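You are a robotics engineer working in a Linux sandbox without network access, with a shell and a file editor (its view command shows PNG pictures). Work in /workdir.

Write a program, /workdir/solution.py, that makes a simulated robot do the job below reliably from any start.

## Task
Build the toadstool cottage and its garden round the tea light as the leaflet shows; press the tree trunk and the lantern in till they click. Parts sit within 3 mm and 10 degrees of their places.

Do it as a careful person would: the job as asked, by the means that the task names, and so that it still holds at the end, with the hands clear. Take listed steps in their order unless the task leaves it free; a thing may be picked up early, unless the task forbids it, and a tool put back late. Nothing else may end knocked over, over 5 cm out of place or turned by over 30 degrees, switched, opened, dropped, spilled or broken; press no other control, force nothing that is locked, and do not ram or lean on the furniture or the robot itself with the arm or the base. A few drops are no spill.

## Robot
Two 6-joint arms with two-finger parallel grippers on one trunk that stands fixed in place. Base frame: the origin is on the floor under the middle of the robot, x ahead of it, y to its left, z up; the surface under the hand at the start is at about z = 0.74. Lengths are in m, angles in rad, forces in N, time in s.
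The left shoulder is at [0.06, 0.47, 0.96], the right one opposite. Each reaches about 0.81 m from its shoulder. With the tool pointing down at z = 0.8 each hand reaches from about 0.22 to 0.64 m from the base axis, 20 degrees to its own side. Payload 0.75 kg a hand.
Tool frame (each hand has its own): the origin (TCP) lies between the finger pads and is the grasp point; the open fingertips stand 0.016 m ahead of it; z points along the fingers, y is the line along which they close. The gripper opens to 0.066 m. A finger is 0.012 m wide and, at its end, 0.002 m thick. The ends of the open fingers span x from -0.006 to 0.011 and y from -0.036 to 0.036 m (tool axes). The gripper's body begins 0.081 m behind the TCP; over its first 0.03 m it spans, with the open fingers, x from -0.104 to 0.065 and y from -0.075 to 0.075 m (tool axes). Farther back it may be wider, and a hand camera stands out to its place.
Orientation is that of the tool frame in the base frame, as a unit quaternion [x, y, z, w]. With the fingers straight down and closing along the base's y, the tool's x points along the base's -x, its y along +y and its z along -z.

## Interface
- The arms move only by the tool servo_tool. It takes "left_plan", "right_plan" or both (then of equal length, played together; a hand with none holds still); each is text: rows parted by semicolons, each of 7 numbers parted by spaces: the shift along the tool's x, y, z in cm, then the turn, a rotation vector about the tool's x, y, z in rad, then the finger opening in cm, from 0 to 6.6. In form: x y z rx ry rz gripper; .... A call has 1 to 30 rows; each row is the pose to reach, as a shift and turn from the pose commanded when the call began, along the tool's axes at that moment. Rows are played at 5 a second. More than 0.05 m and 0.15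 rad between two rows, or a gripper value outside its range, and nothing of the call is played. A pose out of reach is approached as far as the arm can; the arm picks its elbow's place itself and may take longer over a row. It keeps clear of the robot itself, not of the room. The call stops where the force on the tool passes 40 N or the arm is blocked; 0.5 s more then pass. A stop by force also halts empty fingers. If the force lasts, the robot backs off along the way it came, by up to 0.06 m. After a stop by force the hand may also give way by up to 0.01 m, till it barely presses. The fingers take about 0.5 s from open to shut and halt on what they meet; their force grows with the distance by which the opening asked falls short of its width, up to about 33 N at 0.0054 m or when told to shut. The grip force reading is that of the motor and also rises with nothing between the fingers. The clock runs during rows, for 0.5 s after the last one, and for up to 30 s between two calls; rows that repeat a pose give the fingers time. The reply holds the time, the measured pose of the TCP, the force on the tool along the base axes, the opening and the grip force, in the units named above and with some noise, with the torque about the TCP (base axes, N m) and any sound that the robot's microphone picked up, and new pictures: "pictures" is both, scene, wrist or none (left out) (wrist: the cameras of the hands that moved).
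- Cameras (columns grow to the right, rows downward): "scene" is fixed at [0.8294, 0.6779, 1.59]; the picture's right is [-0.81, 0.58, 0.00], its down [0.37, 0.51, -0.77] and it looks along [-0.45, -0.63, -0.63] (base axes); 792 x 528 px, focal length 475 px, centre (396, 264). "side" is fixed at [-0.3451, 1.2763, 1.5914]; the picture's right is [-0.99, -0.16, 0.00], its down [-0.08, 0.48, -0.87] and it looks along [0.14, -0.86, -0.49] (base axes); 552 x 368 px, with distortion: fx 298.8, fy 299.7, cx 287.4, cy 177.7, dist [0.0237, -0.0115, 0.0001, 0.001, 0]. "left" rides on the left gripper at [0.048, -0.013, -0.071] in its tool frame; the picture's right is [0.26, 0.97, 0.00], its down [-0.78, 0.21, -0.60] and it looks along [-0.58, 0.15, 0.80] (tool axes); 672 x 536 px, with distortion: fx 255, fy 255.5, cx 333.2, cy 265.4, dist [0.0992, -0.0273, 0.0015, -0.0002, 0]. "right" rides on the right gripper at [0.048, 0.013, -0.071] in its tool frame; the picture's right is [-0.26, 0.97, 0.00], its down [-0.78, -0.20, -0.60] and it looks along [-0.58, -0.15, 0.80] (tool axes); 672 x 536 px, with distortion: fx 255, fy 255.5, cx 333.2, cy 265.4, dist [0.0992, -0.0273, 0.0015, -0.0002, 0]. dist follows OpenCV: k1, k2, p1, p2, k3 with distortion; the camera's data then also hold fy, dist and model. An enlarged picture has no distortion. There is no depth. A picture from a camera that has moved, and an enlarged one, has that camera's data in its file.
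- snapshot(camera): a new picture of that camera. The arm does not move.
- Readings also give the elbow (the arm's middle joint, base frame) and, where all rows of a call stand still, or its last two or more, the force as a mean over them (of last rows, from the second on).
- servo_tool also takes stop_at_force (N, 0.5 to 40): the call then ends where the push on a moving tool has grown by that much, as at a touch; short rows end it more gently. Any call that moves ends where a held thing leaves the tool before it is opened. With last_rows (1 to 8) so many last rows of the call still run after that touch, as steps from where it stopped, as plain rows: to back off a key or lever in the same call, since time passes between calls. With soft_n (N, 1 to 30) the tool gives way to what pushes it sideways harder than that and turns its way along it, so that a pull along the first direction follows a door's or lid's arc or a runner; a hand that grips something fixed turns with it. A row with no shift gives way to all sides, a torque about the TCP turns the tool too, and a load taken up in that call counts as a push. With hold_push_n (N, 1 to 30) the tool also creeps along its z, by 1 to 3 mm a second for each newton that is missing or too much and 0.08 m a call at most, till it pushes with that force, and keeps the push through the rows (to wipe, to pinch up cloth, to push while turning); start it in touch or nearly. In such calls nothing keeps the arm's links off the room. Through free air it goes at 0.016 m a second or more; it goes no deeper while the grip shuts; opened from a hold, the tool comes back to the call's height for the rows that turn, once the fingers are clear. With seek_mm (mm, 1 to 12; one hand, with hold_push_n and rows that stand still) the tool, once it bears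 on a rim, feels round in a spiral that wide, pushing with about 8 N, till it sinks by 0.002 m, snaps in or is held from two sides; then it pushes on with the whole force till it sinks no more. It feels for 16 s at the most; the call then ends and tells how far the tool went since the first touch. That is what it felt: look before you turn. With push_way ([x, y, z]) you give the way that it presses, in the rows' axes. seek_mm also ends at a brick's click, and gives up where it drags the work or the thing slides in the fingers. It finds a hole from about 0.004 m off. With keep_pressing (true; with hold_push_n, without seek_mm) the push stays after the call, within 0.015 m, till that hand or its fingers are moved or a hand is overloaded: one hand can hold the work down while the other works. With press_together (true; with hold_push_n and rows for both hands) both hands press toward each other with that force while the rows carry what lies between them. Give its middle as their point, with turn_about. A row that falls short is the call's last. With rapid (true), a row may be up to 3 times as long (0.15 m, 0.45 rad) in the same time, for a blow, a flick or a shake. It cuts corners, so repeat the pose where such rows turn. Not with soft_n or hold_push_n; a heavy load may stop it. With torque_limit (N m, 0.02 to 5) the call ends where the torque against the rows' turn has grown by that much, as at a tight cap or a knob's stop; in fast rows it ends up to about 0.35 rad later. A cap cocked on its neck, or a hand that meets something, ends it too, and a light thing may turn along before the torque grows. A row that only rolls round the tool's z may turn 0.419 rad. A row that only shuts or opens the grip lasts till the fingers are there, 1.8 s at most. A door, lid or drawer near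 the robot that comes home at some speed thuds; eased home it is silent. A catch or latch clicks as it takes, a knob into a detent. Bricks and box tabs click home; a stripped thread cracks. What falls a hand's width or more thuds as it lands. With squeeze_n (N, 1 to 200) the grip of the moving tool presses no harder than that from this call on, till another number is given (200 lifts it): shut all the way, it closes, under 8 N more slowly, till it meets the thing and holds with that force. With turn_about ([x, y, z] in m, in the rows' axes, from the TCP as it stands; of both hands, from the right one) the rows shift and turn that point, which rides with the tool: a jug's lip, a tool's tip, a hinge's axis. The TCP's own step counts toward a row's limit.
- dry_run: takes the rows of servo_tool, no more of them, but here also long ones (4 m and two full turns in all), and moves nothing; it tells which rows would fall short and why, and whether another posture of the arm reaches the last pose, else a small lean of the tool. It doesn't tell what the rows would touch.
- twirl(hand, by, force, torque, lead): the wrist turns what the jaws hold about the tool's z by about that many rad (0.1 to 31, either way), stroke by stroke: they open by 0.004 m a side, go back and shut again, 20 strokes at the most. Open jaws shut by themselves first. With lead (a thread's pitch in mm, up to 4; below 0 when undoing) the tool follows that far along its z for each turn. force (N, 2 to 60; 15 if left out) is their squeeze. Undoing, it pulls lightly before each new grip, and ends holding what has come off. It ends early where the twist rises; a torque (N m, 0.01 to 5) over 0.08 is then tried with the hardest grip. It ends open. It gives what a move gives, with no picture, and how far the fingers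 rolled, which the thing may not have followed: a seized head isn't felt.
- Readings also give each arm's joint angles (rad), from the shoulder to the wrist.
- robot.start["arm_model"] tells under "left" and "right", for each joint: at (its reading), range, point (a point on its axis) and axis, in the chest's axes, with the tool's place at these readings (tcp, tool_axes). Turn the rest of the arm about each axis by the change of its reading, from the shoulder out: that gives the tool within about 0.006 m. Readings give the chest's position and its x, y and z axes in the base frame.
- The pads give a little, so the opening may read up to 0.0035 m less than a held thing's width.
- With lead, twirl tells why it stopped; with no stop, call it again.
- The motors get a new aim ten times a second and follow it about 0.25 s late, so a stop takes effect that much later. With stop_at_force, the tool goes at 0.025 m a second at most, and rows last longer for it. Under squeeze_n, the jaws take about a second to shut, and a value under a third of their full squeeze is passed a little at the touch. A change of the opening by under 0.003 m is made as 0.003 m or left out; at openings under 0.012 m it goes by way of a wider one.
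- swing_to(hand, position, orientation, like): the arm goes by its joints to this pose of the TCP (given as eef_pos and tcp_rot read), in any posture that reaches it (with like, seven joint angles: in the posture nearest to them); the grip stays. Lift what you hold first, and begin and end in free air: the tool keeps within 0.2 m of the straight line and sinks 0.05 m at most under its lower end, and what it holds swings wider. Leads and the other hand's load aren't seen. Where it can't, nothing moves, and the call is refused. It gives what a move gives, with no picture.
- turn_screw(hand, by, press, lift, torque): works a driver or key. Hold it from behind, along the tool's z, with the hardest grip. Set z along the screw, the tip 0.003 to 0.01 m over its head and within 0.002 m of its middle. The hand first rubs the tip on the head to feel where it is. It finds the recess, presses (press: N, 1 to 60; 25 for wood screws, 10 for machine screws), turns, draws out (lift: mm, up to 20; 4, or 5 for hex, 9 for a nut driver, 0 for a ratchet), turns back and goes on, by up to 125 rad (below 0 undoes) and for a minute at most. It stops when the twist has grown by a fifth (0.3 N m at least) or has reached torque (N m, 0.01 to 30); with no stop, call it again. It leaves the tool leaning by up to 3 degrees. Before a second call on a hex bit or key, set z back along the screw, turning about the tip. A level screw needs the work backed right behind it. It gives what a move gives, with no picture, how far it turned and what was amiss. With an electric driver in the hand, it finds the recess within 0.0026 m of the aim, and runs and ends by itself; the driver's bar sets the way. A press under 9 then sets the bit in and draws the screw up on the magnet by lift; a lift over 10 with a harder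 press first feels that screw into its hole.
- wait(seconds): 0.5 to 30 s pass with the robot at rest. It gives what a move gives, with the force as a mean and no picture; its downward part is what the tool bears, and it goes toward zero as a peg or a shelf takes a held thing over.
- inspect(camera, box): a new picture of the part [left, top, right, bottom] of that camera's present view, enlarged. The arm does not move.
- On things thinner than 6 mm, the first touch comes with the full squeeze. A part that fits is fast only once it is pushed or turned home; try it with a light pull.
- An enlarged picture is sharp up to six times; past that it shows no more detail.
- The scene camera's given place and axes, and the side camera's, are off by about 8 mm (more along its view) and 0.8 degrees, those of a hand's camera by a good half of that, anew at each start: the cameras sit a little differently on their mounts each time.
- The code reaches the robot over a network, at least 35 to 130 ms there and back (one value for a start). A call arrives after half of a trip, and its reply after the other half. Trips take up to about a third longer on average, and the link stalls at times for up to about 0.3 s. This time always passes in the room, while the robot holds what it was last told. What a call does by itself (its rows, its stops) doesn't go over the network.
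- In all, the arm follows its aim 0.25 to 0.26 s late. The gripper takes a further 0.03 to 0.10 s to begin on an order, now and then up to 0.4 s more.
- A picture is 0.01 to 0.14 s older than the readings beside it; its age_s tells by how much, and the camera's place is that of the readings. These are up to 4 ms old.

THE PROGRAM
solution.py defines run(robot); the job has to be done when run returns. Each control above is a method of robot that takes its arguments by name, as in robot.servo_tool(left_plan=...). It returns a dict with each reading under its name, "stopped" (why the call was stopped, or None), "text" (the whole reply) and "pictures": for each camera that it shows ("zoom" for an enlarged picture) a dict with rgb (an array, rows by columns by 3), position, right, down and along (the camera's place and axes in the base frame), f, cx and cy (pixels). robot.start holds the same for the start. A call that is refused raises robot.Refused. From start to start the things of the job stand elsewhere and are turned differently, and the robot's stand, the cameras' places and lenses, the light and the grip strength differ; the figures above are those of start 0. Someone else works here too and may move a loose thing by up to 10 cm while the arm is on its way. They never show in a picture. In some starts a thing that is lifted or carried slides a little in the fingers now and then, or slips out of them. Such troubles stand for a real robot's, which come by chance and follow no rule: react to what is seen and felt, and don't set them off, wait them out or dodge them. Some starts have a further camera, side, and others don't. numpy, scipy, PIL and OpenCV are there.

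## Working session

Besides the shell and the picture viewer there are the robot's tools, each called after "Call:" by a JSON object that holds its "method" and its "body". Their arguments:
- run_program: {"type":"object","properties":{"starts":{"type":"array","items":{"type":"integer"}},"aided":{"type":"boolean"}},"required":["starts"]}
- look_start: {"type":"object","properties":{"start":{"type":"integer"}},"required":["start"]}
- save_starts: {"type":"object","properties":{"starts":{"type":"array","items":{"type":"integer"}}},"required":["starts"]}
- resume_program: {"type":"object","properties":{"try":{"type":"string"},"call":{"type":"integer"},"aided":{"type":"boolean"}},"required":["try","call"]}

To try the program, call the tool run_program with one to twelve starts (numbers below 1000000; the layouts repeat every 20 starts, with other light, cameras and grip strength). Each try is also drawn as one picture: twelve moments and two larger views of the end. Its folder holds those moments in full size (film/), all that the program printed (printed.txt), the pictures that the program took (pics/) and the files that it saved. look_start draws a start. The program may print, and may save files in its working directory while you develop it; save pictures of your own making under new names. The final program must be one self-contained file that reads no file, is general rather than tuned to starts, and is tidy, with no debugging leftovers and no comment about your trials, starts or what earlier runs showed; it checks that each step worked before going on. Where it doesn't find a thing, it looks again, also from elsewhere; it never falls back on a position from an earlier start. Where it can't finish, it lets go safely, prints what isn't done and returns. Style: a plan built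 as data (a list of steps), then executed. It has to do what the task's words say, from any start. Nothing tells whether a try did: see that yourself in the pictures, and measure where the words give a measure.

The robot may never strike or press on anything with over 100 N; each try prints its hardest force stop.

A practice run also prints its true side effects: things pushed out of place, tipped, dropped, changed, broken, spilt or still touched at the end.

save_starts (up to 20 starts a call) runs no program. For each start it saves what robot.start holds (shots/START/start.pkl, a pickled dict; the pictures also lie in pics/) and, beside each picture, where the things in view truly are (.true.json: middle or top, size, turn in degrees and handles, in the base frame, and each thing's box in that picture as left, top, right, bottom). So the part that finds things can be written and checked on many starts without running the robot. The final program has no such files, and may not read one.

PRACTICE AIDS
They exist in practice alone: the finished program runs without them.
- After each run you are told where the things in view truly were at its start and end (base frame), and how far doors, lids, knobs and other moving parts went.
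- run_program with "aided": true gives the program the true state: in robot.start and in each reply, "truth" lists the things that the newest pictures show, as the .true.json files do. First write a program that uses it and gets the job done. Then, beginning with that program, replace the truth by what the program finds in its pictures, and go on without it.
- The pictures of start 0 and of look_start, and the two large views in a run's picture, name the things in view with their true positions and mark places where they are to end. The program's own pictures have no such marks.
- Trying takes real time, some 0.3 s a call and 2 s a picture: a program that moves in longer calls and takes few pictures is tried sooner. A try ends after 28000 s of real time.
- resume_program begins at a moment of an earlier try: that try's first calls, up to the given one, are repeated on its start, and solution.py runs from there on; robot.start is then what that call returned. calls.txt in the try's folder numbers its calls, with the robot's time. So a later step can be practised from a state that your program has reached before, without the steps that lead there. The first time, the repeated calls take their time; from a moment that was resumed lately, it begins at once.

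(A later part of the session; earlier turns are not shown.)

```bash
cd /workdir; cat src/l_work.py
```

```text
# ---------------------------------------------------------------- taking and placing

SQUEEZE, FULL_SQUEEZE, CLICK_FORCE = 20, 200, 31
# How far a thing may be turned and shifted from where it is expected.
UNSEEN, IN_HAND, STEADY = (15 * DEG, 2 * MM), (6 * DEG, 2 * MM), (0.7 * DEG, 0.7 * MM)
SEATED = 12 * DEG, 2.5 * MM
HOVER = 4.5 * MM        # how far over the mouth of its seat a part is lined up
UNCLICKED = 0.7 * MM    # a part that has not clicked stands higher than this over its seat
# The leeways to plan with, and whether a part may be moved with no plan for the rest of its way.
ATTEMPTS = [(0.0, False), *product((0.3, 0.6, 0.9), (False, True))]
ROUNDS = 24


class Surprise(Mishap):
    """A closer look has shown a thing to lie otherwise than it was planned for."""


class Handler(Crew):
    def study(self, arm, thing, hold, doubt):
        """Adds a close look to what is known of a loose thing."""
        views = self.look(arm, corners(thing))
        self.measure(thing, views, doubt, thing.views)
        thing.views = thing.views[-6:] + views[1:]
        if thing.strays(hold.pose.T, 7 * DEG, 3 * MM):
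            raise Surprise(f"the {thing.name} lies otherwise than it seemed")

    def line_up(self, arm, goal, axis):
        """Brings the point between the fingertips to the goal, as the camera sees it; gives where it has got to."""
        for attempt in range(6):
            pad = arm.view.tool @ pose(p=PAD)
            step = difference(goal, pad)
            step[:3] *= norm(step[:3]) > (1.5 + 0.5 * attempt) * DEG
            if not step[:3].any() and norm(sideways(step[3:], axis)) < (0.9 + 0.15 * attempt) * MM and norm(step[3:]) < 5 * MM:
                return pad[:3, 3]
            arm.settle(step, pad[:3, 3], axis, 0.7 * MM)
            arm.look()
        raise Mishap(f"the {arm.side} hand can't be lined up")

    def grasp(self, arm, thing, hold, squeeze=SQUEEZE):
        """Looks at a thing from two sides, and shuts the fingers on it."""
        grasp, axis = inverse(thing.T) @ hold.tool, hold.pose.axis
        rise = axis * ((corners(thing) @ axis).max() - (corners(*fingers(hold.tool, hold.opening)) @ axis).min() + 6 * MM)
        self.park(self.other(arm))
        self.watch(arm, thing, arm.foresee(shifted(hold.tool, rise)))
        self.study(arm, thing, hold, UNSEEN)
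        self.travel(arm, shifted(thing.T @ grasp, rise + 2 * MM * axis), axis, span=hold.opening, pictures="wrist")
        self.study(arm, thing, hold, UNSEEN)
        lead = np.zeros(3)
        for attempt in range(5):
            goal = shifted(thing.T @ grasp @ pose(p=PAD), lead)
            pad = self.line_up(arm, shifted(goal, rise), axis)
            arm.slide(goal[:3, 3] - pad, pad, 4 * MM, pictures="wrist")
            self.measure(thing, self.look(arm, corners(thing)), (1 * DEG, 0.7 * MM))
            miss = apply(thing.T @ grasp, PAD) - apply(arm.view.tool, PAD)
            if norm(miss) < (2 + 0.3 * attempt) * MM:
                break
            lead += np.clip(0.6 * miss, -1.5 * MM, 1.5 * MM)
            arm.slide(rise, pad, 4 * MM, pictures="wrist")
            arm.look()
        else:
            raise Mishap(f"the fingers don't get round the {thing.name}")
        grip, thing.views = inverse(arm.view.tool) @ thing.T, []
        try:
            arm.play([arm.aim] * 3, span=0, squeeze_n=squeeze)
            if not -4.5 * MM < arm.opening - hold.width < 3 * MM:
                raise Mishap(f"the fingers have not closed on the {thing.name}")
        except Mishap:
            arm.play([arm.aim] * 3, span=hold.opening)
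            raise
        arm.held, arm.grip, arm.width = thing, grip, arm.opening

    def lift(self, arm, axis):
        arm.slide(axis * LIFT, arm.held.centre, 4 * MM, pictures="wrist")
        self.check_grip(arm, self.look(arm, corners(arm.held)), (3 * DEG, 1.5 * MM))

    def check_grip(self, arm, views, doubt=IN_HAND):
        arm.held.T = arm.view.tool @ arm.grip
        self.measure(arm.held, views, doubt)
        arm.grip = inverse(arm.view.tool) @ arm.held.T

    def hold_for(self, arm, poses):
        """How the hand can bring what it holds to one of these poses."""
        grasps = Grasps(arm.held.shape, [(inverse(arm.grip), min(arm.opening + 1.5 * MM, WIDE_OPEN - 8 * MM), 0.0)])
        grasps.fitting[0] = True
        leg = best_leg([Station(self.world, arm, arm.held, grasps, poses, leeway=1.0)])
        if not leg.holds:
            raise NoWay(f"the {arm.held.name} can't be put there as it is held")
        return leg.holds[0]

    def let_go(self, arm, hold):
        thing, arm.held = arm.held, None
        arm.play([arm.aim] * 3, span=hold.opening)
        arm.slide(hold.pose.axis * 25 * MM, thing.centre, 4 * MM, pictures="wrist")

    def put_down(self, arm, poses=()):
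        """Puts what the arm holds on the mat: at one of these poses if it can, else in any way."""
        thing = arm.held
        as_held = layovers(self.world, thing, [tuple(-thing.T[2, :3]), tuple(arm.grip[2, :3])], 8 * MM, 7.0)
        others = [replace(entry, cost=entry.cost + 10) for entry in sum(resting_poses(self.world, thing), as_held)]
        hold = self.hold_for(arm, [*poses, *others])
        self.park(self.other(arm))
        self.travel(arm, shifted(hold.tool, 10 * MM * UP), pictures="wrist")
        with suppress(Mishap):
            self.check_grip(arm, self.look(arm, corners(thing)))
        *tips, palm = hand(arm.tool, arm.opening)
        lowest = min(corners(thing, *tips)[:, 2].min(), corners(palm)[:, 2].min() - 5 * MM)
        arm.slide(-UP * (lowest + 1 * MM), thing.centre)
        self.let_go(arm, hold)
        self.world.move(thing, thing.kind.settled(thing.T))
        thing.moves += 1

    def staging_leg(self, part, exits, leeway):
        """A leg that only takes a part to a free place on the mat."""
        places, makeshifts = resting_poses(self.world, part)
        if len(self.world.built_on(part)) == 1:
            places += makeshifts + layovers(self.world, part, [tuple(-part.T[2, :3])], 8 * MM, 7.0)
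        places = [replace(entry, cost=entry.cost + 2 * part.moves * self.random.random()) for entry in places]
        return direct_leg(self.world, self.arms, part, [exits, places], leeway, part.kind.all_grasps)

    def set_aside(self, part, leeways=(0.3, 0.6, 0.9)):
        """Moves a part to a free place, if there is a way."""
        for leeway in leeways:
            leg = self.staging_leg(part, exits_of(self.world, part), leeway)
            if leg.holds:
                self.grasp(leg.arm, part, leg.holds[0])
                self.lift(leg.arm, leg.holds[0].pose.axis)
                return self.put_down(leg.arm, [leg.holds[1].pose])


class Fitting:
    """Brings the part in an arm's hand into its seat, while the other arm's camera watches."""

    def __init__(self, crew, arm, step, hold):
        self.crew, self.arm, self.step, self.hold = crew, arm, step, hold
        self.part, self.host = arm.held, crew.world.named(step.host)[0]
        self.seat, self.planned = inverse(self.host.T) @ hold.pose.T, arm.grip
        for listener in crew.arms:
            listener.heard = ""

    @property
    def goal(self):
        return self.part.kind.nearest(self.host.T @ self.seat, self.part.T)

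    @property
    def axis(self):
        return self.goal[:3, 2]

    @property
    def foot(self):
        return self.part.T[:3, 3]

    @property
    def height(self):
        return (self.foot - self.goal[:3, 3]) @ self.axis

    @property
    def aside(self):
        return norm(sideways(self.foot - self.goal[:3, 3], self.axis))

    @property
    def entered(self):
        return self.height < self.step.depth - 2 * MM and self.aside < 2.5 * MM

    @property
    def clicked(self):
        return any(sound in arm.heard for arm in self.crew.arms for sound in ("snap", "click"))

    def sight(self):
        """Measures the part from both hands, against its host or, where that is hidden, against what carries the host."""
        crew, points, landmark = self.crew, corners(self.part, Body(self.part.shape, self.goal)), self.host
        own, other = crew.look(self.arm, points), crew.look(crew.other(self.arm), points)
        while landmark.host and not crew.world.in_sight(landmark, own + other):
            landmark = landmark.host
        if landmark.host:
            landmark.straighten()
        crew.measure(landmark, own + other, STEADY)
        crew.anchor(own, landmark)
        crew.anchor(other, landmark)
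        if self.arm.held:
            crew.check_grip(self.arm, own + other)
        else:
            crew.measure(self.part, own + other, IN_HAND)

    def arrive(self):
        crew, arm, hold = self.crew, self.arm, self.hold
        crew.park(crew.other(arm))
        if not self.entered:
            crew.travel(arm, shifted(hold.tool, self.axis * (hold.pose.run + HOVER + 4 * MM)), self.axis)
        swept = [body for rise in (0, hold.pose.run + 30 * MM) for body in hand(shifted(hold.tool, self.axis * rise), hold.opening)]
        crew.watch(crew.other(arm), self.part, arm.foresee(arm.tool), swept)
        self.sight()

    def dip(self):
        """Lowers the part a little way into the mouth of its seat, unless it meets the rim."""
        for _ in range(2):
            self.arm.slide(self.axis * (self.step.depth - 4.5 * MM - self.height), self.foot, pictures="wrist")
            self.sight()
            if self.entered or self.height > self.step.depth - 0.8 * MM:
                return

    def enter(self):
        """Lines the part up over the mouth of its seat and lowers it, till it has gone in."""
        arm, depth, failures = self.arm, self.step.depth, 0
        for attempt in range(14):
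            if self.entered:
                return
            if self.part.strays(arm.view.tool @ self.planned, 9 * DEG, 3 * MM):
                raise Mishap(f"the {self.part.name} has shifted in the fingers")
            miss = difference(shifted(self.goal, self.axis * (depth + HOVER)), self.part.T)
            miss[:3] *= norm(miss[:3]) > (1.5 + 0.25 * attempt) * DEG
            if miss[:3].any() or self.aside > (0.6 + 0.05 * attempt) * MM or self.height < depth + 0.7 * MM:
                dither = sideways(self.crew.random.normal(size=3), self.axis) * min(failures * 0.15, 0.5) * MM
                arm.settle(miss + np.r_[0, 0, 0, dither], self.foot, self.axis, 0.45 * MM)
            else:
                over = arm.aim
                self.dip()
                if self.entered:
                    return
                arm.slide(self.axis * (depth + HOVER - self.height), self.foot)
                arm.play(arm.approach(over, self.axis))
                failures += 1
            self.sight()
        raise Mishap(f"the {self.part.name} doesn't go into its seat")

    def push(self, most):
        """Presses along the axis with a growing force, till there is a click, the fingers slip or the force is reached."""
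        arm, lag = self.arm, self.arm.aim - self.arm.angles
        bearing = room(fingers(shifted(arm.tool, -5 * MM * self.axis), arm.opening + 3.5 * MM), [self.part], MM) < 0
        lowest = apply(arm.tool, PAD) @ self.axis - max(self.height, 0) - (7 * MM if bearing else 1.5 * MM)
        for force in np.linspace(0, most, int(most / 3) + 2)[1:]:
            if not self.clicked and apply(arm.tool, PAD) @ self.axis > lowest:
                arm.press(-self.axis * force, self.foot)
        arm.play([*eased([arm.aim, arm.angles + lag]), arm.angles + lag])

    def lower(self):
        """Takes the part down as far as the fingers may go."""
        drop = self.hold.pose.drop
        if self.height > drop + 0.5 * MM:
            self.arm.slide(self.axis * (drop - 1.5 * MM - self.height), self.foot, pictures="wrist")
            self.sight()
        if self.step.click:
            self.push(CLICK_FORCE)
        elif self.height > drop + 1.5 * MM:
            self.push(8)

    def poke(self):
        """Presses on a part that has stuck on its way, with the fingers closed so far that they bear on its top."""
        arm, span = self.arm, max(self.hold.width - 8 * MM, 0)
        rises = np.arange(-25, 30) * MM
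        clear = [room(fingers(shifted(arm.tool, self.axis * rise), span), [self.part], MM) > 0 for rise in rises]
        touch = rises[max((k for k, free in enumerate(clear) if not free), default=0)]
        arm.slide(self.axis * max(touch + 4 * MM, 0), self.foot)
        arm.play([arm.aim] * 3, span=span)
        arm.slide(self.axis * (min(touch, -4 * MM) - min(self.height, self.hold.pose.drop)), self.foot)
        self.push(6)
        arm.slide(self.axis * 20 * MM, self.foot, 4 * MM, pictures="wrist")
        self.sight()

    def check(self):
        """Looks whether the part that has been let go sits in its seat, and helps it down if it has stuck."""
        part, held_at = self.part, self.part.T
        try:
            part.T = self.goal
            self.sight()
        except Mishap:
            part.T = held_at
            self.sight()
        if self.step.click and not self.clicked and self.height > UNCLICKED:
            raise Mishap(f"the {part.name} has not clicked")
        if part.strays(self.goal, *SEATED) and self.entered and self.height > 0:
            self.poke()
        if part.strays(self.goal, *SEATED):
            raise Mishap(f"the {part.name} is not in its seat")
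        self.crew.world.join(part, self.host, self.step.seats)

    def run(self):
        try:
            self.arrive()
            self.enter()
        except Mishap:
            if self.step.click and self.entered:
                self.crew.let_go(self.arm, self.hold)
            elif -HOVER < self.height < self.step.depth + 2 * HOVER and self.aside < 15 * MM:
                with suppress(Mishap):
                    self.arm.slide(self.axis * (max(self.step.depth - self.height, 0) + 12 * MM), self.foot, 4 * MM)
            raise
        try:
            self.lower()
        finally:
            self.crew.let_go(self.arm, self.hold)
        self.check()


class Builder(Handler):
    def loose(self, step):
        return [part for part in self.world.named(step.part) if not part.host]

    def lacking(self, step):
        return len(step.seats) - sum(bool(part.host) for part in self.world.named(step.part))

    def take_stock(self, plan):
        """Counts as built what is found to sit in its seat, unless it has to click."""
        for step in plan:
            for part in self.loose(step):
                if not (step.click or all(part.strays(T, *SEATED) for T in self.world.vacancies(step))):
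                    self.world.join(part, self.world.host_of(step), step.seats)

    def is_lodged(self, part, step):
        """Whether a loose part sticks in one of the step's seats."""
        feet = [apply(inverse(T), part.T[:3, 3]) for T in self.world.vacancies(step) if angle_between(T[:3, 2], part.T[:3, 2]) < 20 * DEG]
        return any(norm(foot[:2]) < 2.5 * MM and -3 * MM < foot[2] < step.depth - 2 * MM for foot in feet)

    def is_in_the_way(self, part):
        return room([part], [thing for thing in self.world.things if thing.host or thing.name == "base"], 3 * MM) < 3 * MM

    def choose(self, step, poses):
        """A loose part of the step, and the leg that takes it to one of the poses or on the way there."""
        loose = sorted(self.loose(step), key=lambda part: -abs(part.centre[1]))
        if len(loose) < self.lacking(step):
            raise Mishap(f"a {step.part} has not been found")
        for (leeway, by_stages), part in product(ATTEMPTS, list(filter(self.is_in_the_way, loose)) or loose):
            if by_stages and part.moves > 2 * leeway and leeway < 0.9:
                continue
            lodged, leeway = self.is_lodged(part, step), max(leeway, 0.3 * min(part.moves, 2))
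            exits = [Pose(part.T, part.T[:3, 2])] if lodged else exits_of(self.world, part)
            if by_stages:
                leg = self.staging_leg(part, exits, leeway)
            elif step.click and lodged:
                leg = direct_leg(self.world, self.arms, part, [exits, poses], leeway, leeway < 0.9 and part.kind.firm_grasps)
            else:
                leg = first_leg(self.world, self.arms, part, exits[:1] if exits[0].axis is UP else exits, poses, leeway)
            if leg.holds:
                return part, leg
        if step.host == "wall":
            self.uncover(loose, self.world.host_of(step))
        raise Mishap(f"there is no way to take the {step.part} to its place")

    def uncover(self, parts, wall):
        """Takes the wall off again, with what sits in its slots, if one of these parts has fallen into it or against it."""
        if room(parts, [wall], 5 * MM) < 5 * MM and not any(roof.host for roof in self.world.named("roof")):
            wall.host = None
            self.set_aside(wall)

    def fetch(self, step, poses):
        """Takes a loose part of the step into a hand that can bring it to one of the poses, and gives that arm."""
        for _ in range(6):
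            part, leg = self.choose(step, poses)
            arm, (start, end) = leg.arm, leg.holds
            with suppress(Surprise):
                self.grasp(arm, part, start, FULL_SQUEEZE if step.click else SQUEEZE)
                if step.click and self.is_lodged(part, step):
                    return arm
                self.lift(arm, start.pose.axis)
                if end.pose.final:
                    return arm
                self.put_down(arm, [end.pose])
        raise Mishap(f"the {step.part} can't be taken in the right way")

    def gather(self, plan):
        """Moves those parts to freer places that lie on the cottage before their turn, or that it would shut off as it grows."""
        future = World(self.world.mat, self.world.leaflets)
        future.things = list(self.world.things)
        for k, step in enumerate(plan):
            for part in self.loose(step) if any(map(self.lacking, plan[:k])) else ():
                start = [Pose(part.T, UP)]
                later = direct_leg(future, self.arms, part, [start], 0.0).cost
                if self.is_in_the_way(part):
                    self.set_aside(part)
                elif later > 3 and part.moves < 2 and later > 2.5 + direct_leg(self.world, self.arms, part, [start], 0.5).cost:
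                    self.set_aside(part, [0.5])
            if future.named(step.host):
                future.things += [Thing(step.part, T) for T in future.named(step.host)[-1].T @ step.seats]

    def build(self, step):
        """Puts one more of the step's parts in."""
        poses = seat_poses(step, self.world.vacancies(step))
        if not poses:
            raise Mishap(f"the {step.host} has not been found")
        arm = self.fetch(step, poses)
        for tries_left in (3, 2, 1, 0):
            try:
                return Fitting(self, arm, step, self.hold_for(arm, poses)).run()
            except Mishap as mishap:
                if not (tries_left and arm.holds) or isinstance(mishap, NoWay):
                    raise
                print(f"Once more, as {mishap}.")

    def recover(self):
        """Gets both hands empty and clear."""
        for arm in self.arms:
            if arm.holds:
                self.put_down(arm)
            arm.held = None
        for arm in sorted(self.arms, key=lambda arm: -arm.tool[2, 3]):
            try:
                self.park(arm)
            except NoWay:
                arm.swing(REST)

    def work(self, plan):
        """Looks over the mat and builds what is lacking, till a look shows that nothing is."""
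        for _ in range(ROUNDS):
            try:
                self.recover()
                self.survey()
                self.take_stock(plan)
                if not any(map(self.lacking, plan)):
                    return
                self.gather(plan)
                for step in plan:
                    while self.lacking(step):
                        self.build(step)
            except (Mishap, ValueError) as mishap:
                print(f"Looking anew, as {mishap}.")
        with suppress(Mishap):
            self.recover()


def run(robot):
    builder = Builder(robot)
    builder.work(PLAN)
    undone = [step.part for step in PLAN if builder.lacking(step)]
    print(f"Not done: {', '.join(undone)}." if undone else "The cottage and its garden are built.")
```

```bash
cd /workdir; cat src/i_world.py
```

```text
# ---------------------------------------------------------------- finding things

MAT_SIZE, MAT_THICKNESS = np.array([0.32, 0.68]), 9 * MM
WORKSPACE = np.array([[0.2, -0.52], [0.76, 0.48]])
DOUBTFUL, CONFIRMED, CLEAR = 0.35, 0.5, 0.7     # scores of a fit
IN_SIGHT = 60       # outline points that have to be in view for a fit to tell anything


class Thing(Body):
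    def __init__(self, name, T):
        super().__init__(KINDS[name].shape, T)
        self.name, self.kind = name, KINDS[name]
        self.host = None        # the thing that it has been built into
        self.seat = None        # its pose in the frame of that thing
        self.moves = 0          # how often it has been put down on the mat
        self.views = []         # that have shown it since it last moved

    def straighten(self):
        """Gives a built thing the lean and the height of its seat, which pictures of a small part of it tell poorly."""
        seat = self.host.T @ self.seat
        R = shortest_turn(self.T[:3, 2], seat[:3, 2]) @ self.T[:3, :3]
        self.T = pose(R, [*(self.centre - R @ self.shape.centre)[:2], seat[2, 3]])

    def strays(self, goal, angle, distance):
        """Whether it is turned or shifted by more than this from a pose that looks like the goal."""
        goal = self.kind.nearest(goal, self.T)
        return norm(difference(goal, self.T)[:3]) > angle or norm(apply(goal, self.shape.centre) - self.centre) > distance


class Volume:
    """For each cell of a box over the table, the share of the views that show each paint there."""
    STEP = 3 * MM
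    PAINTS = sorted({kind.paint for kind in KINDS.values()} | {"mat"})

    def __init__(self, views, bounds, top, leaflets=()):
        xs, ys = (np.arange(low, high, self.STEP) for low, high in np.transpose(bounds))
        self.axes = xs, ys, np.arange(-6 * MM, top, self.STEP)
        votes = np.zeros([len(axis) for axis in self.axes] + [len(self.PAINTS) + 1], np.float32)
        for view in views:
            likeness = self.likeness(view, leaflets)
            for k, z in enumerate(self.axes[2]):
                pixels = view.level_map(xs, ys, z)
                away = (xs[:, None] - view.eye[0]) ** 2 + (ys - view.eye[1]) ** 2
                i, j = np.nonzero(view.shows(pixels) & (away < min(0.36, 3 * (view.eye[2] - z)) ** 2))
                u, v = (pixels[i, j] / 2 + 0.25).astype(int).T
                votes[i, j, k] += likeness[v, u]
        votes /= np.maximum(votes[..., -1:] + 0.5, 2.5)
        self.shares = dict(zip(self.PAINTS, np.moveaxis(votes, -1, 0)))

    def likeness(self, view, leaflets):
        """Per pixel of the halved picture: how like each paint it is and, last, whether it is free of fingers and leaflets."""
        tone = tones(cv2.resize(view.rgb, None, fx=0.5, fy=0.5, interpolation=cv2.INTER_AREA) * np.float32(view.balance))
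        apart = np.stack([unlikeness(tone, PAINTS[paint]) for paint in self.PAINTS + ["table"]], -1)
        like = np.clip(1 + (apart.min(-1, keepdims=True) - apart) / 2, 0, 1) / (1 + (apart / 3.5) ** 4)
        like[..., :-1] *= np.clip(0.3 + (apart[..., -1:] - apart[..., :-1]) / 1.5, 0, 1)
        like[..., -1] = 1
        for finger in view.screens:
            for piece in finger.shape.pieces:
                corners = cv2.convexHull(np.int32(view.project(apply(finger.T, piece.points * MM)) / 2))
                like[cv2.fillConvexPoly(np.zeros(like.shape[:2], np.uint8), corners, 1) > 0] = 0
        rays = view.rays(np.moveaxis(np.mgrid[:view.size[1]:4, :view.size[0]:4][::-1], 0, -1) + 1.5)
        for leaflet in leaflets:
            hidden = leaflet.hides(view.eye, view.eye + rays).reshape(view.size[::-1] // 4)
            like[hidden.repeat(2, 0).repeat(2, 1)] = 0
        return like

    def point(self, cell):
        return np.array([axis[k] for axis, k in zip(self.axes, cell)])

    def peaks(self, paint, size, near=None):
        """The places where a lump of this paint and size is likeliest, best first; those near the given point count more."""
        smooth = ndimage.gaussian_filter(self.shares[paint], size / 3.5 / self.STEP, mode="nearest", truncate=2.5)
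        width = 2 * int(size.max() / self.STEP) + 5
        smooth -= ndimage.uniform_filter(smooth, (width, width, 1))
        cells = np.argwhere((smooth == ndimage.maximum_filter(smooth, 5)) & (smooth > 0.1))
        places = self.point(cells.T).T
        away = 0 if near is None else norm((places - near)[:, :2])
        return places[np.argsort(-smooth[tuple(cells.T)] / np.hypot(away, 0.15))]

    def best_shift(self, paint, points, shifts):
        """Of these shifts, the one that puts the points most into the paint, and the share that they get."""
        share = self.shares[paint]
        cells = np.round((points + shifts[:, None] - self.point((0, 0, 0))) / self.STEP).astype(int)
        means = share[tuple(np.clip(cells, 0, np.array(share.shape) - 1).T)].mean(0) - 3 * shifts[:, 2] - 0.5 * norm(shifts)
        return shifts[means.argmax()], means.max()

    def erase(self, body, margin=4 * MM, rest=0.0):
        """Fades the paints in and round a body that accounts for them."""
        corners = apply(body.T, body.shape.points)
        window = tuple(slice(*np.searchsorted(axis, (low - margin, high + margin)))
                       for axis, low, high in zip(self.axes, corners.min(0), corners.max(0)))
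        points = np.stack(np.meshgrid(*(axis[part] for axis, part in zip(self.axes, window)), indexing="ij"), -1)
        near = np.array([body.shape.distance(layer.reshape(-1, 3)) < margin for layer in apply(inverse(body.T), points)], bool)
        for share in self.shares.values():
            share[window][near.reshape(points.shape[:3])] *= rest

    def confine(self, bodies, reach):
        """Clears the cells that lie higher than this over the mat and the bodies, so that nothing in them would be borne."""
        xs, ys, zs = np.meshgrid(*self.axes, indexing="ij", sparse=True)
        borne = zs < reach
        for body in bodies:
            borne = borne | (np.hypot(xs - body.centre[0], ys - body.centre[1]) < body.shape.radius + reach / 2) & (zs < corners(body)[:, 2].max() + reach)
        for share in self.shares.values():
            share *= borne

    def mat(self):
        """The mat's least and greatest corner."""
        shares = ndimage.uniform_filter(self.shares["mat"][..., 2], np.round(MAT_SIZE / self.STEP).astype(int), mode="constant")
        middle = self.point(np.unravel_index(shares.argmax(), shares.shape))
        return np.array([middle - MAT_SIZE / 2, middle + MAT_SIZE / 2])

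    def leaflets(self, beyond):
        """Wedges over the large white areas beyond this x, where a leaflet leans away on its stand."""
        white = ndimage.binary_opening((self.shares["white"][..., 0] > 0.4) & (self.axes[0] > beyond)[:, None], np.ones((3, 3)))
        areas, count = ndimage.label(ndimage.binary_dilation(white, iterations=2))
        wedges = []
        for cells in (np.argwhere(white & (areas == k + 1)) for k in range(count)):
            if np.ptp(cells[:, 1]) * self.STEP > 0.08:
                foot = np.array([[*self.point(cell), -MAT_THICKNESS] for cell in cells[ConvexHull(cells).vertices]])
                corners = np.vstack([foot, *(foot + (0.18, y, z) for y in (-0.12, 0.12) for z in (0, 0.18))])
                wedges.append(Body(Shape([solid("white", corners / MM)]), np.eye(4)))
        return wedges


def best_views(views, point, count, others=()):
    """Those of the views that show the point from near by and from different sides."""
    probes = point + np.array([(0, 0, 0), (1, 0, 1), (-1, 0, 1), (0, 1, 1), (0, -1, 1)]) * 6 * MM

    def clear(view):
        return (view.shows(view.project(point), 10) and (point - view.eye) @ view.T[:3, 2] > 0.03
                and np.any([body.hides(view.eye, probes) for body in [*view.screens, *others]], axis=0).mean() < 0.5)
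    left, chosen = [view for view in views if clear(view)], []
    while left and len(chosen) < count:
        left.sort(key=lambda view: norm(view.eye - point) * (1 + sum(
            np.exp(-angle_between(view.eye - point, other.eye - point) / 0.35) for other in chosen)))
        chosen.append(left.pop(0))
    return chosen


class World:
    """The mat with the leaflets behind it, and the things that have been found."""

    def __init__(self, mat=WORKSPACE, leaflets=()):
        self.mat, self.leaflets, self.things = mat, list(leaflets), []
        self.lost = {}      # where the last thing of each kind was before it was missed
        corners = np.c_[mat, [-MAT_THICKNESS, 0]]
        self.slab = Body(Shape([block("mat", *((corners - corners.mean(0)) / MM))]), pose(p=corners.mean(0)))

    def named(self, name):
        return [thing for thing in self.things if thing.name == name]

    def host_of(self, step):
        """The thing that takes the step's parts, if it is ready for them."""
        return next((thing for thing in self.named(step.host) if thing.host or thing.name == "base"), None)

    def vacancies(self, step):
        host, taken = self.host_of(step), [part.T[:3, 3] for part in self.named(step.part) if part.host]
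        return [T for T in (host.T @ step.seats if host else ()) if all(norm(place - T[:3, 3]) > 8 * MM for place in taken)]

    def move(self, thing, T):
        """Gives a thing a new pose, and takes along what has been built into it."""
        thing.T = T
        for other in self.things:
            if other.host is thing:
                self.move(other, T @ other.seat)

    def join(self, part, host, seats):
        """Counts a part as built into the nearest of these seats of the host."""
        part.host, part.seat = host, min(seats, key=lambda T: norm(apply(host.T @ T, part.shape.centre) - part.centre))
        self.things = [thing for thing in self.things if thing is not part] + [part]
        self.move(part, host.T @ part.seat)

    def floor(self, points, margin=2 * MM):
        """The height of the mat or the table under each point."""
        over = ((points[..., :2] > self.mat[0] - margin) & (points[..., :2] < self.mat[1] + margin)).all(-1)
        return np.where(over, 0, -MAT_THICKNESS)

    def around(self, point, reach, but=()):
        return [body for body in self.things + self.leaflets
                if body not in but and norm(body.centre - point) < body.shape.radius + reach]

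    def screens(self, point, but=()):
        """What may hide a thing at this point."""
        return self.around(point, 0.12, but) + [self.slab] * bool(self.floor(point, -0.04) < 0)

    def in_sight(self, thing, views):
        outlines = [visible_outline(view, thing, self.screens(thing.centre, [thing]), 5) for view in views]
        return sum(len(outline[0]) for outline in outlines if outline) >= IN_SIGHT

    def guesses(self, kind, rests, place, volume):
        """Likely poses of a kind that rests in one of these ways with its painted part near the place."""
        painted = kind.painted
        probes = np.random.default_rng(0).permutation(painted.wire)[:120]
        probes = np.clip(probes, painted.low + 2 * MM, painted.high - 2 * MM)
        steps = np.linspace(-1, 1, 11) * max(0.5 * min(painted.radius, 0.06), 6 * MM)
        rises = np.arange(0, max(place[2] + 12 * MM, 10 * MM), 3 * MM)[-18:]
        shifts = np.array(np.meshgrid(steps, steps, rises)).reshape(3, -1).T
        found = []
        for rest in rests:
            for yaw in np.arange(0, 360 / kind.turns if rest in (FOOT, HEAD) else 360, 15):
                R = rot_z(yaw * DEG) @ shortest_turn(rest, -UP)
                height = self.floor(place, -8 * MM) - (kind.shape.points @ R[2]).min()
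                T = pose(R, [*(place - R @ painted.centre)[:2], height])
                shift, _ = volume.best_shift(kind.paint, apply(T, probes), shifts)
                shift, share = volume.best_shift(kind.paint, apply(T, probes), shift + shifts[::len(rises)] * (1, 1, 0) / 4)
                found.append((share, shifted(T, shift)))
        return [T for _, T in sorted(found, key=lambda entry: -entry[0])[:160 if rests[1:] else 24 if kind.turns == ROUND else 12]]

    def recognise(self, kind, rests, place, volume, views):
        """The best fit of a kind whose painted part lies about at this place; the lists of rests are tried in turn."""
        shape, others = kind.shape, self.screens(place)
        views, prior = best_views(views, place, 7, others), certainty(12 * DEG, 6 * MM)
        best, spacing = Fit(np.eye(4), prior, 0.0, 0), 5 + 3 * (shape.radius > 0.04)

        def refined(T):
            return fit_body(shape, T, views, prior, (4, 2.5, 1.5, 0.8), others, spacing=spacing)

        for some in rests if len(views) > 1 else ():
            rough = [fit_body(shape, T, views[:4], prior, (7, 4, 2), others, spacing=1.5 * spacing)
                     for T in self.guesses(kind, some, place, volume)]
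            fit = max([refined(fit.T) for fit in sorted(rough, key=trust)[-3 - len(rough) // 25:]], key=trust)
            if trust(fit) > trust(best) + 0.05 * (len(some) > 1):
                best = fit
            if trust(best) > 0.65:
                break
        middle, random = pose(p=shape.centre), np.random.default_rng(0)
        for _ in range(2 if trust(best) > 0.6 * DOUBTFUL else 0):
            best = max([best] + [refined(best.T @ middle @ pose(R) @ inverse(middle)) for R in kind.mistakes], key=evidence)
            if trust(best) > 0.62:
                break
            for step in random.normal(size=(12, 6)) * np.repeat([0.12, 3 * MM + 0.03 * shape.radius], 3):
                best = max(best, refined(nudged(best.T @ middle, step) @ inverse(middle)), key=trust)
        return best

    def candidates(self, name, count, volume, views, taken):
        """Fits of a kind: in its vacant seats, and at the likeliest places that are not taken."""
        kind, later = KINDS[name], name in self.lost
        for T in [T for step in PLAN if step.part == name and later for T in self.vacancies(step)]:
            fit = self.check(Thing(name, T), views)
            if trust(fit) > CONFIRMED:
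                yield fit
        size, rests = kind.painted.high - kind.painted.low, [[rest] for rest in kind.rests] + [kind.tilts] * bool(later and kind.grips)
        for place in volume.peaks(kind.paint, size, self.lost.get(name))[:count + 3]:
            place[2] = max(place[2], self.floor(place) + 0.35 * size.min())
            if all(body.distance(place[None], 1) > 2 * MM for body in taken()):
                yield self.recognise(kind, rests, place, volume, views)

    def find(self, name, count, volume, views, doubtful=()):
        """Looks for so many more things of a kind, and takes the likeliest into the world; doubtful ones compete by their trust."""
        kind, found = KINDS[name], dict(doubtful)
        for fit in self.candidates(name, count, volume, views, lambda: [body for body in [*self.things, *found] if body not in doubtful]):
            thing = Thing(name, kind.upright(fit.T))
            rivals = [other for other in found if other.gap(thing, MM) < 0]
            if trust(fit) > max([DOUBTFUL] + [found[other] for other in rivals]) and self.bears(thing):
                found = {other: value for other, value in found.items() if other not in rivals} | {thing: trust(fit)}
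            if sum(value > CONFIRMED for value in found.values()) >= count:
                break
        things = sorted(found, key=found.get)[::-1][:count]
        self.things = self.things + things
        for thing in things:
            thing.views = best_views(views, thing.centre, 4, self.screens(thing.centre, [thing]))
            volume.erase(thing)

    def bears(self, thing):
        """Whether a thing could lie there: not sunk into anything, and not afloat."""
        points, others = apply(thing.T, thing.kind.painted.wire), self.things + self.leaflets
        if (points[:, 2] - self.floor(points)).min() < -6 * MM or any(body.distance(points, 1) < -4 * MM for body in others):
            return False
        if any(norm(other.centre - thing.centre) < 8 * MM or other.gap(thing, MM) < -2 * MM for other in self.named(thing.name)):
            return False
        return corners(thing)[:, 2].min() < 18 * MM or room([thing], self.things, 5 * MM) < 5 * MM

    def built_on(self, thing):
        """The thing and all that it carries."""
        return [thing] + [part for other in self.things if other.host is thing for part in self.built_on(other)]

    def check(self, thing, views):
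        """The fit of a thing about where it should be."""
        others = self.screens(thing.centre, [thing])
        views = best_views(views, thing.centre, 7, [other for other in others if other not in self.built_on(thing)])
        return fit_body(thing.shape, thing.T, views, certainty(3 * DEG, 2 * MM), (4, 2.5, 1.5, 0.8), others)

    def confirm(self, thing, views):
        """The trust that a thing is about where it should be; built ones and racks keep it unless they are seen to be gone."""
        fit = self.check(thing, views)
        if thing.host:
            knocked = fit.count > 2 * IN_SIGHT and thing.strays(fit.T, 12 * DEG, 3.5 * MM)
            return 0.0 if knocked else fit.score + 0.2 + (fit.count < IN_SIGHT)
        if trust(fit) > DOUBTFUL:
            self.move(thing, fit.T)
            thing.views = best_views(views, thing.centre, 4, self.screens(thing.centre, [thing]))
        return max(trust(fit), 0.45 * (thing.kind.paint == "rack"))

    def trace(self, thing, volume, views):
        """Looks for a thing that may have been pushed and turned with all that it carries; tells whether it was found."""
        painted, prior = thing.kind.painted, certainty((DEG, DEG, 15 * DEG), (0.02, 0.02, MM))
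        best = Fit(thing.T, prior, DOUBTFUL, IN_SIGHT)
        places = [thing.centre, *volume.peaks(thing.kind.paint, painted.high - painted.low)[:2]]
        for T in [nudged(thing.T, np.r_[0, 0, yaw * DEG, (place - thing.centre)[:2], 0]) for place in places for yaw in range(-45, 46, 15)]:
            near = best_views(views, T[:3, 3], 6)
            for reaches in ((16, 12, 8, 6), (5, 3), (2, 1.5, 0.8)):
                self.move(thing, T)
                fit = fit_body(thing.shape, T, near, prior, reaches, self.screens(thing.centre, [thing]), spacing=8)
                T = fit.T
            best = max(best, fit, key=trust)
        self.move(thing, best.T)
        return best.score > DOUBTFUL

    def update(self, volume, views):
        """Keeps the things that the views show at their places, and looks for all the others."""
        for leaflet in self.leaflets:
            volume.erase(leaflet, 0)
        volume.erase(self.slab, -MM)
        if self.things:
            volume.confine(self.things, 45 * MM)
        for sparing in (True, False):       # a built part may be hidden by a loose one that has yet to be found
            carriers = [thing for thing in self.things if len(self.built_on(thing)) > 1]
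            astray = [thing for thing in carriers
                      if not (thing.host or self.confirm(thing, views) > CONFIRMED or self.trace(thing, volume, views))]
            if astray and not sparing:
                raise Mishap(f"the {astray[0].name} has not been found again")
            trusts = {thing: self.confirm(thing, views) for thing in self.things if thing not in carriers or thing.name == "roof"}
            trusts |= {part: 0.0 for thing in carriers if trusts.get(thing, 1) <= CONFIRMED for part in self.built_on(thing)}
            unsure = [thing for thing, value in trusts.items() if value <= CONFIRMED]
            spared = [thing for thing in unsure if thing.host and sparing]
            for thing in self.things:
                if thing not in unsure:
                    volume.erase(thing)
            self.lost |= {thing.name: thing.centre for thing in unsure if thing not in spared}
            self.things = [thing for thing in self.things if thing not in unsure or thing in spared]
            for name, kind in KINDS.items():
                doubtful = {thing: trusts[thing] for thing in unsure if thing.name == name and thing not in spared and trusts[thing] > DOUBTFUL}
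                if len(self.named(name)) < kind.count:
                    self.find(name, kind.count - len(self.named(name)), volume, views, doubtful)
            if not (spared or astray):
                break
```

```bash
cd /workdir; cat src/k_crew.py; ls runs; ls /tmp/w_*.pkl; cat dev/t_plan.py; cat dev/t_case.py
```

```text
# ---------------------------------------------------------------- two arms that move about and look

# For the left arm, mirrored for the right: x, y, and the tool's azimuth, tilt and roll in degrees.
SURVEY = [(0.3, 0.2, 60, 10, 60), (0.45, 0.25, 90, 25, 30), (0.55, 0.25, 30, 10, -60), (0.35, 0.35, -30, 10, -60),
          (0.3, 0.1, -60, 10, -30), (0.5, 0.05, -30, 40, 0), (0.55, 0.25, 0, 10, 60), (0.55, 0.35, -60, 10, 0),
          (0.5, 0.1, -120, 25, 0), (0.5, 0.15, -120, 10, 0), (0.4, 0.35, -120, 10, -60), (0.45, 0.4, -60, 40, 0)]
SURVEY_HEIGHT = 0.16
BASE_AREA = np.array([[0.33, -0.27], [0.72, 0.22]])
STOREY = 25 * MM            # the steps in which a way is raised till it is free
ARM_MARGIN = 35 * MM        # the room that one arm leaves the other


def column(aim, height):
    """Aims that lead straight up, or as nearly so as the arm can, till the tool is at this height."""
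    aims = [aim]
    while len(aims) < 14 and forward(aims[-1])[2, 3] + SHOULDER_HEIGHT - MAT_HEIGHT < height:
        T = forward(aims[-1])
        higher = backward(shifted(T, STOREY * UP))
        straight = np.isfinite(strain(higher)) and np.abs(higher - aims[-1]).max() < 0.3
        aims.append(higher if straight else aims[-1] - np.eye(6)[1] * STOREY / norm(T[:2, 3]))
    return aims


@cache
def outlooks():
    """Axes of the tool, each with a vector from its camera to a point that it sees well."""
    grid = np.meshgrid(np.arange(-180, 180, 20), (5, 20, 35, 50, 65), np.arange(-90, 91, 30), (-8, -35, -52), (0.12, 0.16, 0.2, 0.24, 0.29))
    *angles, sight, distance = (values.ravel() for values in grid)
    R = leaning(*np.multiply(angles, DEG))
    return R, (R @ spin(1, sight * DEG))[..., 2] * distance[:, None]


def promise(view, body, others):
    """The information on a body's pose that an enlarged picture from this view would give."""
    outline = visible_outline(view, body, others, 1.5)
    if outline is None:
        return np.zeros((6, 6))
    points, outward, _ = outline
    J = np.c_[np.cross(points - body.T[:3, 3], outward), outward]
    return 0.05 * J.T @ J / (0.2 * MM) ** 2


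def doubt_of(information):
    """How far the foot of a thing may be off, with some regard to its lean."""
    covariance = np.linalg.inv(information + certainty(5 * DEG, 3 * MM))
    return np.sqrt(np.diag(covariance) @ [0.015 ** 2, 0.015 ** 2, 0.003 ** 2, 1, 1, 1])


class Crew:
    def __init__(self, robot):
        self.arms = [Arm(robot, side) for side in ("left", "right")]
        self.world, self.surveys = World(), 0
        self.random = np.random.default_rng(0)

    def other(self, arm):
        return self.arms[arm is self.arms[0]]

    def is_free(self, arm, angles, margin, avoid=(), apart=ARM_MARGIN):
        """Whether the arm and its load have this much room at these readings, and stay so far apart from the other arm."""
        bodies = arm.bodies(angles, arm.opening if arm.held else WIDE_OPEN)
        tool = bodies[2].T
        bodies += [Body(arm.held.shape, tool @ arm.grip)] if arm.held else fingers(tool, 0.0)
        load = self.world.built_on(arm.held) if arm.held else []
        return (clears_stand(angles) and corners(*bodies)[:, 2].min() >= margin
                and room(bodies, self.world.around(tool[:3, 3], 0.25, load), margin) >= margin
                and room(bodies, [*self.other(arm).bodies(), *avoid], apart) >= apart)

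    def way(self, arm, goal, apart):
        """Rows that rise from the arm's aim over whatever stands before the goal, and rows that go on from there."""
        for height in np.arange(0.05, 0.33, STOREY):
            up, down = column(arm.aim, height), column(goal, height)[::-1]
            if any(room(arm.bodies(aim + sag(aim)), self.other(arm).bodies(), apart) < apart for aim in up[1:] + down):
                break
            over = np.linspace(down[0], up[-1], int(1.5 * rows_between(np.array([up[-1], down[0]]))[0]) + 2)
            if all(self.is_free(arm, aim + sag(aim), 22 * MM, apart=apart) for aim in over):
                return eased(up), [*eased([up[-1], down[0]]), *eased(down)]
        raise NoWay(f"there is no free way for the {arm.side} arm")

    def steady(self, arm):
        """Makes the arm's aim known again after a stop, in free air."""
        if not arm.aim_known:
            arm.play([arm.aim, *eased(column(arm.aim, 0.17))])
            arm.swing(arm.aim)

    def follow(self, arm, aims, span=None, apart=ARM_MARGIN, **options):
        """Finds a way to the first of these aims and plays them; the fingers go to the span once they are clear."""
        if np.isnan(aims).any():
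            raise NoWay(f"a pose is out of the {arm.side} arm's reach")
        self.steady(arm)
        rise, rest = self.way(arm, aims[0], apart)
        if span not in (None, arm.span) and len(rise):
            arm.play(rise)
            rise = []
        arm.play([*rise, *rest, *aims[1:]], span, **options)

    def travel(self, arm, tool, axis=UP, **options):
        """Brings the tool to about this pose, coming down the axis."""
        self.follow(arm, arm.descent(tool, axis), **options)

    def park(self, arm):
        """Takes the arm to its rest; where room is short, the other arm goes first, or they pass more closely."""
        other = self.other(arm)
        for apart, mover in product((ARM_MARGIN, 22 * MM, 10 * MM), [arm] if other.held else [arm, other, arm]):
            if not (arm.rests or mover.rests):
                with suppress(NoWay):
                    self.follow(mover, [REST], apart=apart)
        if not arm.rests:
            raise NoWay(f"the {arm.side} arm has no way to its rest")

    def look(self, arm, points):
        """A wide picture and an enlarged one round these points."""
        view = arm.look()
        view.screens = view.screens + self.other(arm).bodies()
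        close = arm.enlarge(points)
        view.tints = close.tints = TINTS
        return [view, close]

    def watch(self, arm, body, first, avoid=()):
        """Takes the arm to where its camera adds most to what the first view tells of the body."""
        point, mount = apply(body.T, body.shape.centre * (1, 1, 0.7)), arm.calibration.mount
        others = self.world.screens(point, [body]) + self.other(arm).bodies()
        R, sights = outlooks()
        tools = np.tile(np.eye(4), (len(R), 1, 1))
        tools[:, :3, :3], tools[:, :3, 3] = R, point - sights - R @ mount[:3, 3]
        angles = arm.calibration.angles(tools)
        effort = 0.1 * strain(angles) + norm(sights) / 0.3
        rank = effort + (unit(sights) @ unit(point - first.eye)) ** 2 + self.random.random(len(R)) * 0.5
        chosen = np.nonzero(np.isfinite(rank) & (tools[:, 2, 3] > 0.03) & (point[2] - sights[:, 2] > 0.07))[0]
        for probe in apply(body.T, self.random.choice(body.shape.wire, 8)):
            rank[chosen] += 0.3 * np.any([other.hides(probe, point - sights[chosen]) for other in others], axis=0)
        for obstacle in [*self.other(arm).bodies(), *avoid]:
            local = inverse(obstacle.T) @ tools[chosen]
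            points = corners(*hand(np.eye(4), WIDE_OPEN)) @ np.swapaxes(local[:, :3, :3], 1, 2) + local[:, None, :3, 3]
            chosen = chosen[obstacle.shape.distance(points.reshape(-1, 3)).reshape(points.shape[:2]).min(1) > ARM_MARGIN]
        known, options = promise(first, body, others), []
        for i in chosen[np.argsort(rank[chosen])]:
            if self.is_free(arm, angles[i], 23 * MM, avoid):
                doubt = doubt_of(known + promise(arm.foresee(tools[i]), body, others))
                options.append((np.log(doubt) + 0.6 * effort[i], i))
                if len(options) == 40:
                    break
        for _, i in sorted(options):
            with suppress(NoWay):
                return self.follow(arm, [angles[i] - sag(angles[i])] * 4, WIDE_OPEN, pictures="wrist")
        raise NoWay(f"the {arm.side} arm has no place to look from")

    def measure(self, thing, views, doubt, earlier=()):
        """Fits a thing to new views and earlier ones, starting from about where it should be, and moves it there."""
        others, prior, middle = self.world.screens(thing.centre, [thing]), certainty(*doubt), pose(p=thing.shape.centre)
        best = fit_body(thing.shape, thing.T, [*earlier, *views], prior, others=others)
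        for k, step in enumerate(self.random.normal(size=(24, 6)) * np.repeat(doubt, 3)):
            if k < 6 or best.score < CLEAR:
                origin, scale, reaches = (thing.T, 1.5, (5, 3, 2, 1, 0.6)) if k % 2 else (best.T, 0.5, (2, 1, 0.6, 0.6))
                start = nudged(origin @ middle, step * scale) @ inverse(middle)
                best = max(best, fit_body(thing.shape, start, [*earlier, *views], prior, reaches, others, thing.T), key=evidence)
        if fit_body(thing.shape, best.T, views, certainty(0.3 * DEG, 0.2 * MM), (0.6,), others).score < DOUBTFUL:
            raise Mishap(f"the {thing.name} is not where it was expected")
        self.world.move(thing, thing.kind.nearest(best.T, thing.T))
        return best

    def anchor(self, views, thing):
        """Shifts the views from one camera till they show the thing just where it is."""
        others = self.world.screens(thing.centre, [thing])
        seen = fit_body(thing.shape, thing.T, views, certainty(0.1 * DEG, 0.5 * MM), (1, 0.6), others).T
        for view in views:
            view.T = thing.T @ inverse(seen) @ view.T

    def tour(self, arm):
        """Pictures from all over the arm's side of the mat; every later tour takes them from somewhat different places."""
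        views = []
        for entry in SURVEY:
            x, y, azimuth, tilt, roll = entry + self.random.uniform(-1, 1, 5) * (0.03, 0.04, 25, 5, 20) * (self.surveys > 0)
            R = leaning(-arm.sign * azimuth * DEG, tilt * DEG, -arm.sign * roll * DEG)
            aims = [backward(pose(R, np.array([x, -arm.sign * y, MAT_HEIGHT + SURVEY_HEIGHT + rise]) - arm.socket)) for rise in (0, 0.03, 0.06)]
            for aim in aims:
                if aim[2] > 0.4 and self.is_free(arm, aim + sag(aim), 22 * MM):
                    with suppress(NoWay):
                        self.follow(arm, [aim] * 3, WIDE_OPEN, pictures="wrist")
                        views.append(arm.look())
                        break
        self.park(arm)
        return [arm.locate(view) for view in views]

    def agree_on_origin(self, tours):
        """Makes both arms count the grid's cells from one origin, by where each of them sees the base."""
        worlds = World(), World()
        for world, views in zip(worlds, tours):
            world.find("base", 1, Volume(views, BASE_AREA, 0.025), views)
            if not world.things:
                raise Mishap("the base has not been found")
        apart = worlds[0].things[0].T[:3, 3] - worlds[1].things[0].T[:3, 3]
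        self.arms[1].calibration.shift(np.round(apart / CELL) * CELL * (1, 1, 0))
        for view in tours[1]:
            self.arms[1].locate(view)

    def survey(self):
        """Looks over the whole mat, and brings the world up to date."""
        tours = [self.tour(arm) for arm in self.arms]
        self.surveys += 1
        if not self.world.things:
            self.agree_on_origin(tours)
        views = tours[0] + tours[1]
        volume = Volume(views, WORKSPACE, 0.125 if self.world.things else 0.055, self.world.leaflets)
        if not self.world.things:
            mat = volume.mat()
            self.world = World(mat, volume.leaflets(mat[1, 0] + 0.01))
        self.world.update(volume, views)
        for view in views:
            view.blurs.clear()
002_start1
003_start0
004_start0
005_start0
005_start1
005_start2
006_start0
007_start0
008_start0
008_start7
009_start0
010_start0
011_start0
012_start1
012_start12
012_start15
012_start2
012_start4
012_start5
012_start6
012_start8
013_start8
014_start8
015_start8
016_start8
017_start8
018_start8
019_start8
020_start8
021_start8
022_start0
022_start1
022_start10
022_start11
022_start12
022_start13
022_start3
022_start4
022_start6
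022_start7
022_start8
022_start9
023_start14
023_start15
023_start16
023_start17
023_start18
023_start19
023_start2
023_start5
024_start20
024_start21
024_start22
024_start23
024_start24
024_start28
024_start31
024_start33
025_start25
025_start26
025_start27
025_start29
025_start30
025_start32
025_start34
025_start35
025_start36
025_start37
025_start38
025_start39
026_start40
026_start43
026_start45
026_start46
026_start47
026_start49
026_start51
026_start52
026_start55
026_start56
026_start58
026_start59
027_start61
027_start62
027_start64
027_start66
027_start67
027_start68
027_start70
027_start71
027_start73
027_start74
027_start76
027_start77
good
/tmp/w_027_start62_102.pkl
/tmp/w_027_start62_107.pkl
/tmp/w_027_start62_113.pkl
/tmp/w_027_start62_115.pkl
/tmp/w_027_start64_107.pkl
/tmp/w_027_start64_116.pkl
/tmp/w_027_start66_107.pkl
/tmp/w_027_start66_117.pkl
/tmp/w_027_start67_106.pkl
/tmp/w_027_start67_114.pkl
/tmp/w_027_start68_107.pkl
/tmp/w_027_start68_111.pkl
/tmp/w_027_start68_116.pkl
/tmp/w_027_start71_104.pkl
/tmp/w_027_start73_109.pkl
/tmp/w_027_start73_116.pkl
/tmp/w_027_start74_103.pkl
/tmp/w_027_start74_108.pkl
/tmp/w_027_start74_115.pkl
/tmp/w_027_start76_103.pkl
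/tmp/w_027_start76_111.pkl
/tmp/w_027_start76_120.pkl
/tmp/w_027_start77_101.pkl
/tmp/w_6.pkl
/tmp/w_fall.pkl
# t_plan.py [layout ...]: plans the whole job on surveyed worlds
from off import *
def tilt(h): return '%.0f%s'%(np.degrees(np.arccos(-h.tool[2,2])),'' if h.tool[2,0]<=0.02 else 'u')
def simulate(b,label,stop=None,brief=2.9):
    line=[]; t0=time.time(); W=b.world
    def grasp(arm,part,hold): arm.part=part; line.append('GATHER %s %s%s'%(part.name,arm.side[0].upper(),tilt(hold)))
    b.grasp=grasp; b.lift=lambda *a:0; b.put_down=lambda arm,poses:(setattr(arm.part,"T",arm.part.kind.settled(poses[0].T)),setattr(arm.part,'moves',1))
    b.gather(PLAN); line.append('[%.0fs]'%(time.time()-t0))
    for step in PLAN:
        n=0
        while b.lacking(step):
            t1=time.time(); seats=b.world.vacancies(step); goals=seat_poses(step,seats); n+=1
            try:
                if n>10: raise Mishap()
                th,l=b.choose(step,goals); h=l.holds[-1]; th.T=h.pose.T
                if l.cost>brief or not h.pose.final: line.append(f"{step.part[:4]}:{l.cost:.1f}{l.arm.side[0].upper()}{tilt(l.holds[0])}>{tilt(h)}"+('~' if not h.pose.final else f"d{h.pose.drop*1e3:.0f}" if h.pose.drop else '')+(f"[{time.time()-t1:.0f}s]" if time.time()-t1>6 else ''))
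                if not h.pose.final: th.moves+=1; th.T=th.kind.settled(th.T); continue
            except Mishap as e:
                loose=b.loose(step)
                if stop and loose: return step,loose,goals
                line.append(step.part.upper()+(':NONE' if loose else ':MISSING'))
                if not loose: loose=[Thing(step.part,np.eye(4))]; W.things.append(loose[0])
                th=loose[0]; th.T=seats[0]
            W.join(th,b.world.host_of(step),step.seats)
    print(label,'%.0fs'%(time.time()-t0),' '.join(line))
if __name__=='__main__':
    for s in sys.argv[1:]: simulate(offline('good',int(s)),s)
"""t_case.py run:state:last:part ... : survey + plan for cases of run 027; the worlds are cached (-r renews them)"""
from sv import *
def world_after(run,k,last,renew):
    f=f'/tmp/w_{run}_{k}.pkl'
    if renew or not os.path.exists(f):
        b,views=later_survey(run,k,last); W=b.world; t=time.time(); before=list(W.things)
        W.lost={n:W.named('base')[0].centre for n in KINDS if len(W.named(n))<KINDS[n].count}
        W.update(Volume(views,WORKSPACE,0.125,W.leaflets),views); b.take_stock(PLAN)
        print(run,k,'%.0fs'%(time.time()-t),'new',[(t.name,np.round(t.centre*1e3).astype(int).tolist(),round(angle_between(t.T[:3,2],UP)/DEG),'%.2f'%trust(W.check(t,views)),'BUILT'*bool(t.host)) for t in W.things if t not in before],'lack',[k for k in KINDS if len(W.named(k))<KINDS[k].count],flush=True)
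        pickle.dump([(t.name,t.T,W.things.index(t.host) if t.host else None,t.seat) for t in W.things],open(f,'wb'))
    b=offline(run,k); W=b.world; st=pickle.load(open(f,'rb')); W.things=[Thing(n,T) for n,T,_,_ in st]
    for t,(_,_,h,seat) in zip(W.things,st): t.host=None if h is None else W.things[h]; t.seat=seat
    return b
if __name__=='__main__':
  for a in [a for a in sys.argv[1:] if a[0]!='-']:
    run,k,last,part=a.split(':'); part=part.replace('_',' '); b=world_after('027_start'+run if len(run)<4 else run,int(k),int(last),'-r' in sys.argv); W=b.world
    step=[s for s in PLAN if s.part==part][0]; t=time.time()
    if not b.lacking(step) or not b.loose(step): continue
    odd=max(b.loose(step),key=lambda p:(b.is_in_the_way(p),angle_between(p.T[:3,2],UP))); b.loose=lambda s:[odd]
    try:
        p,leg=b.choose(step,seat_poses(step,W.vacancies(step)))
        print('   ',a,p.centre*1e3,leg.arm.side,'%.1f'%leg.cost,[(h.pose.final,np.round(h.pose.axis,1).tolist(),'tilt %.0f'%np.degrees(np.arccos(-h.tool[2,2])),'part %.0f'%(angle_between(h.pose.T[:3,2],UP)/DEG),'w %.0f/%.0f'%(h.width*1e3,h.opening*1e3)) for h in leg.holds],'%.0fs'%(time.time()-t),flush=True)
    except Mishap as e: print('   ',a,odd.centre*1e3,e,'%.0fs'%(time.time()-t),flush=True)
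```

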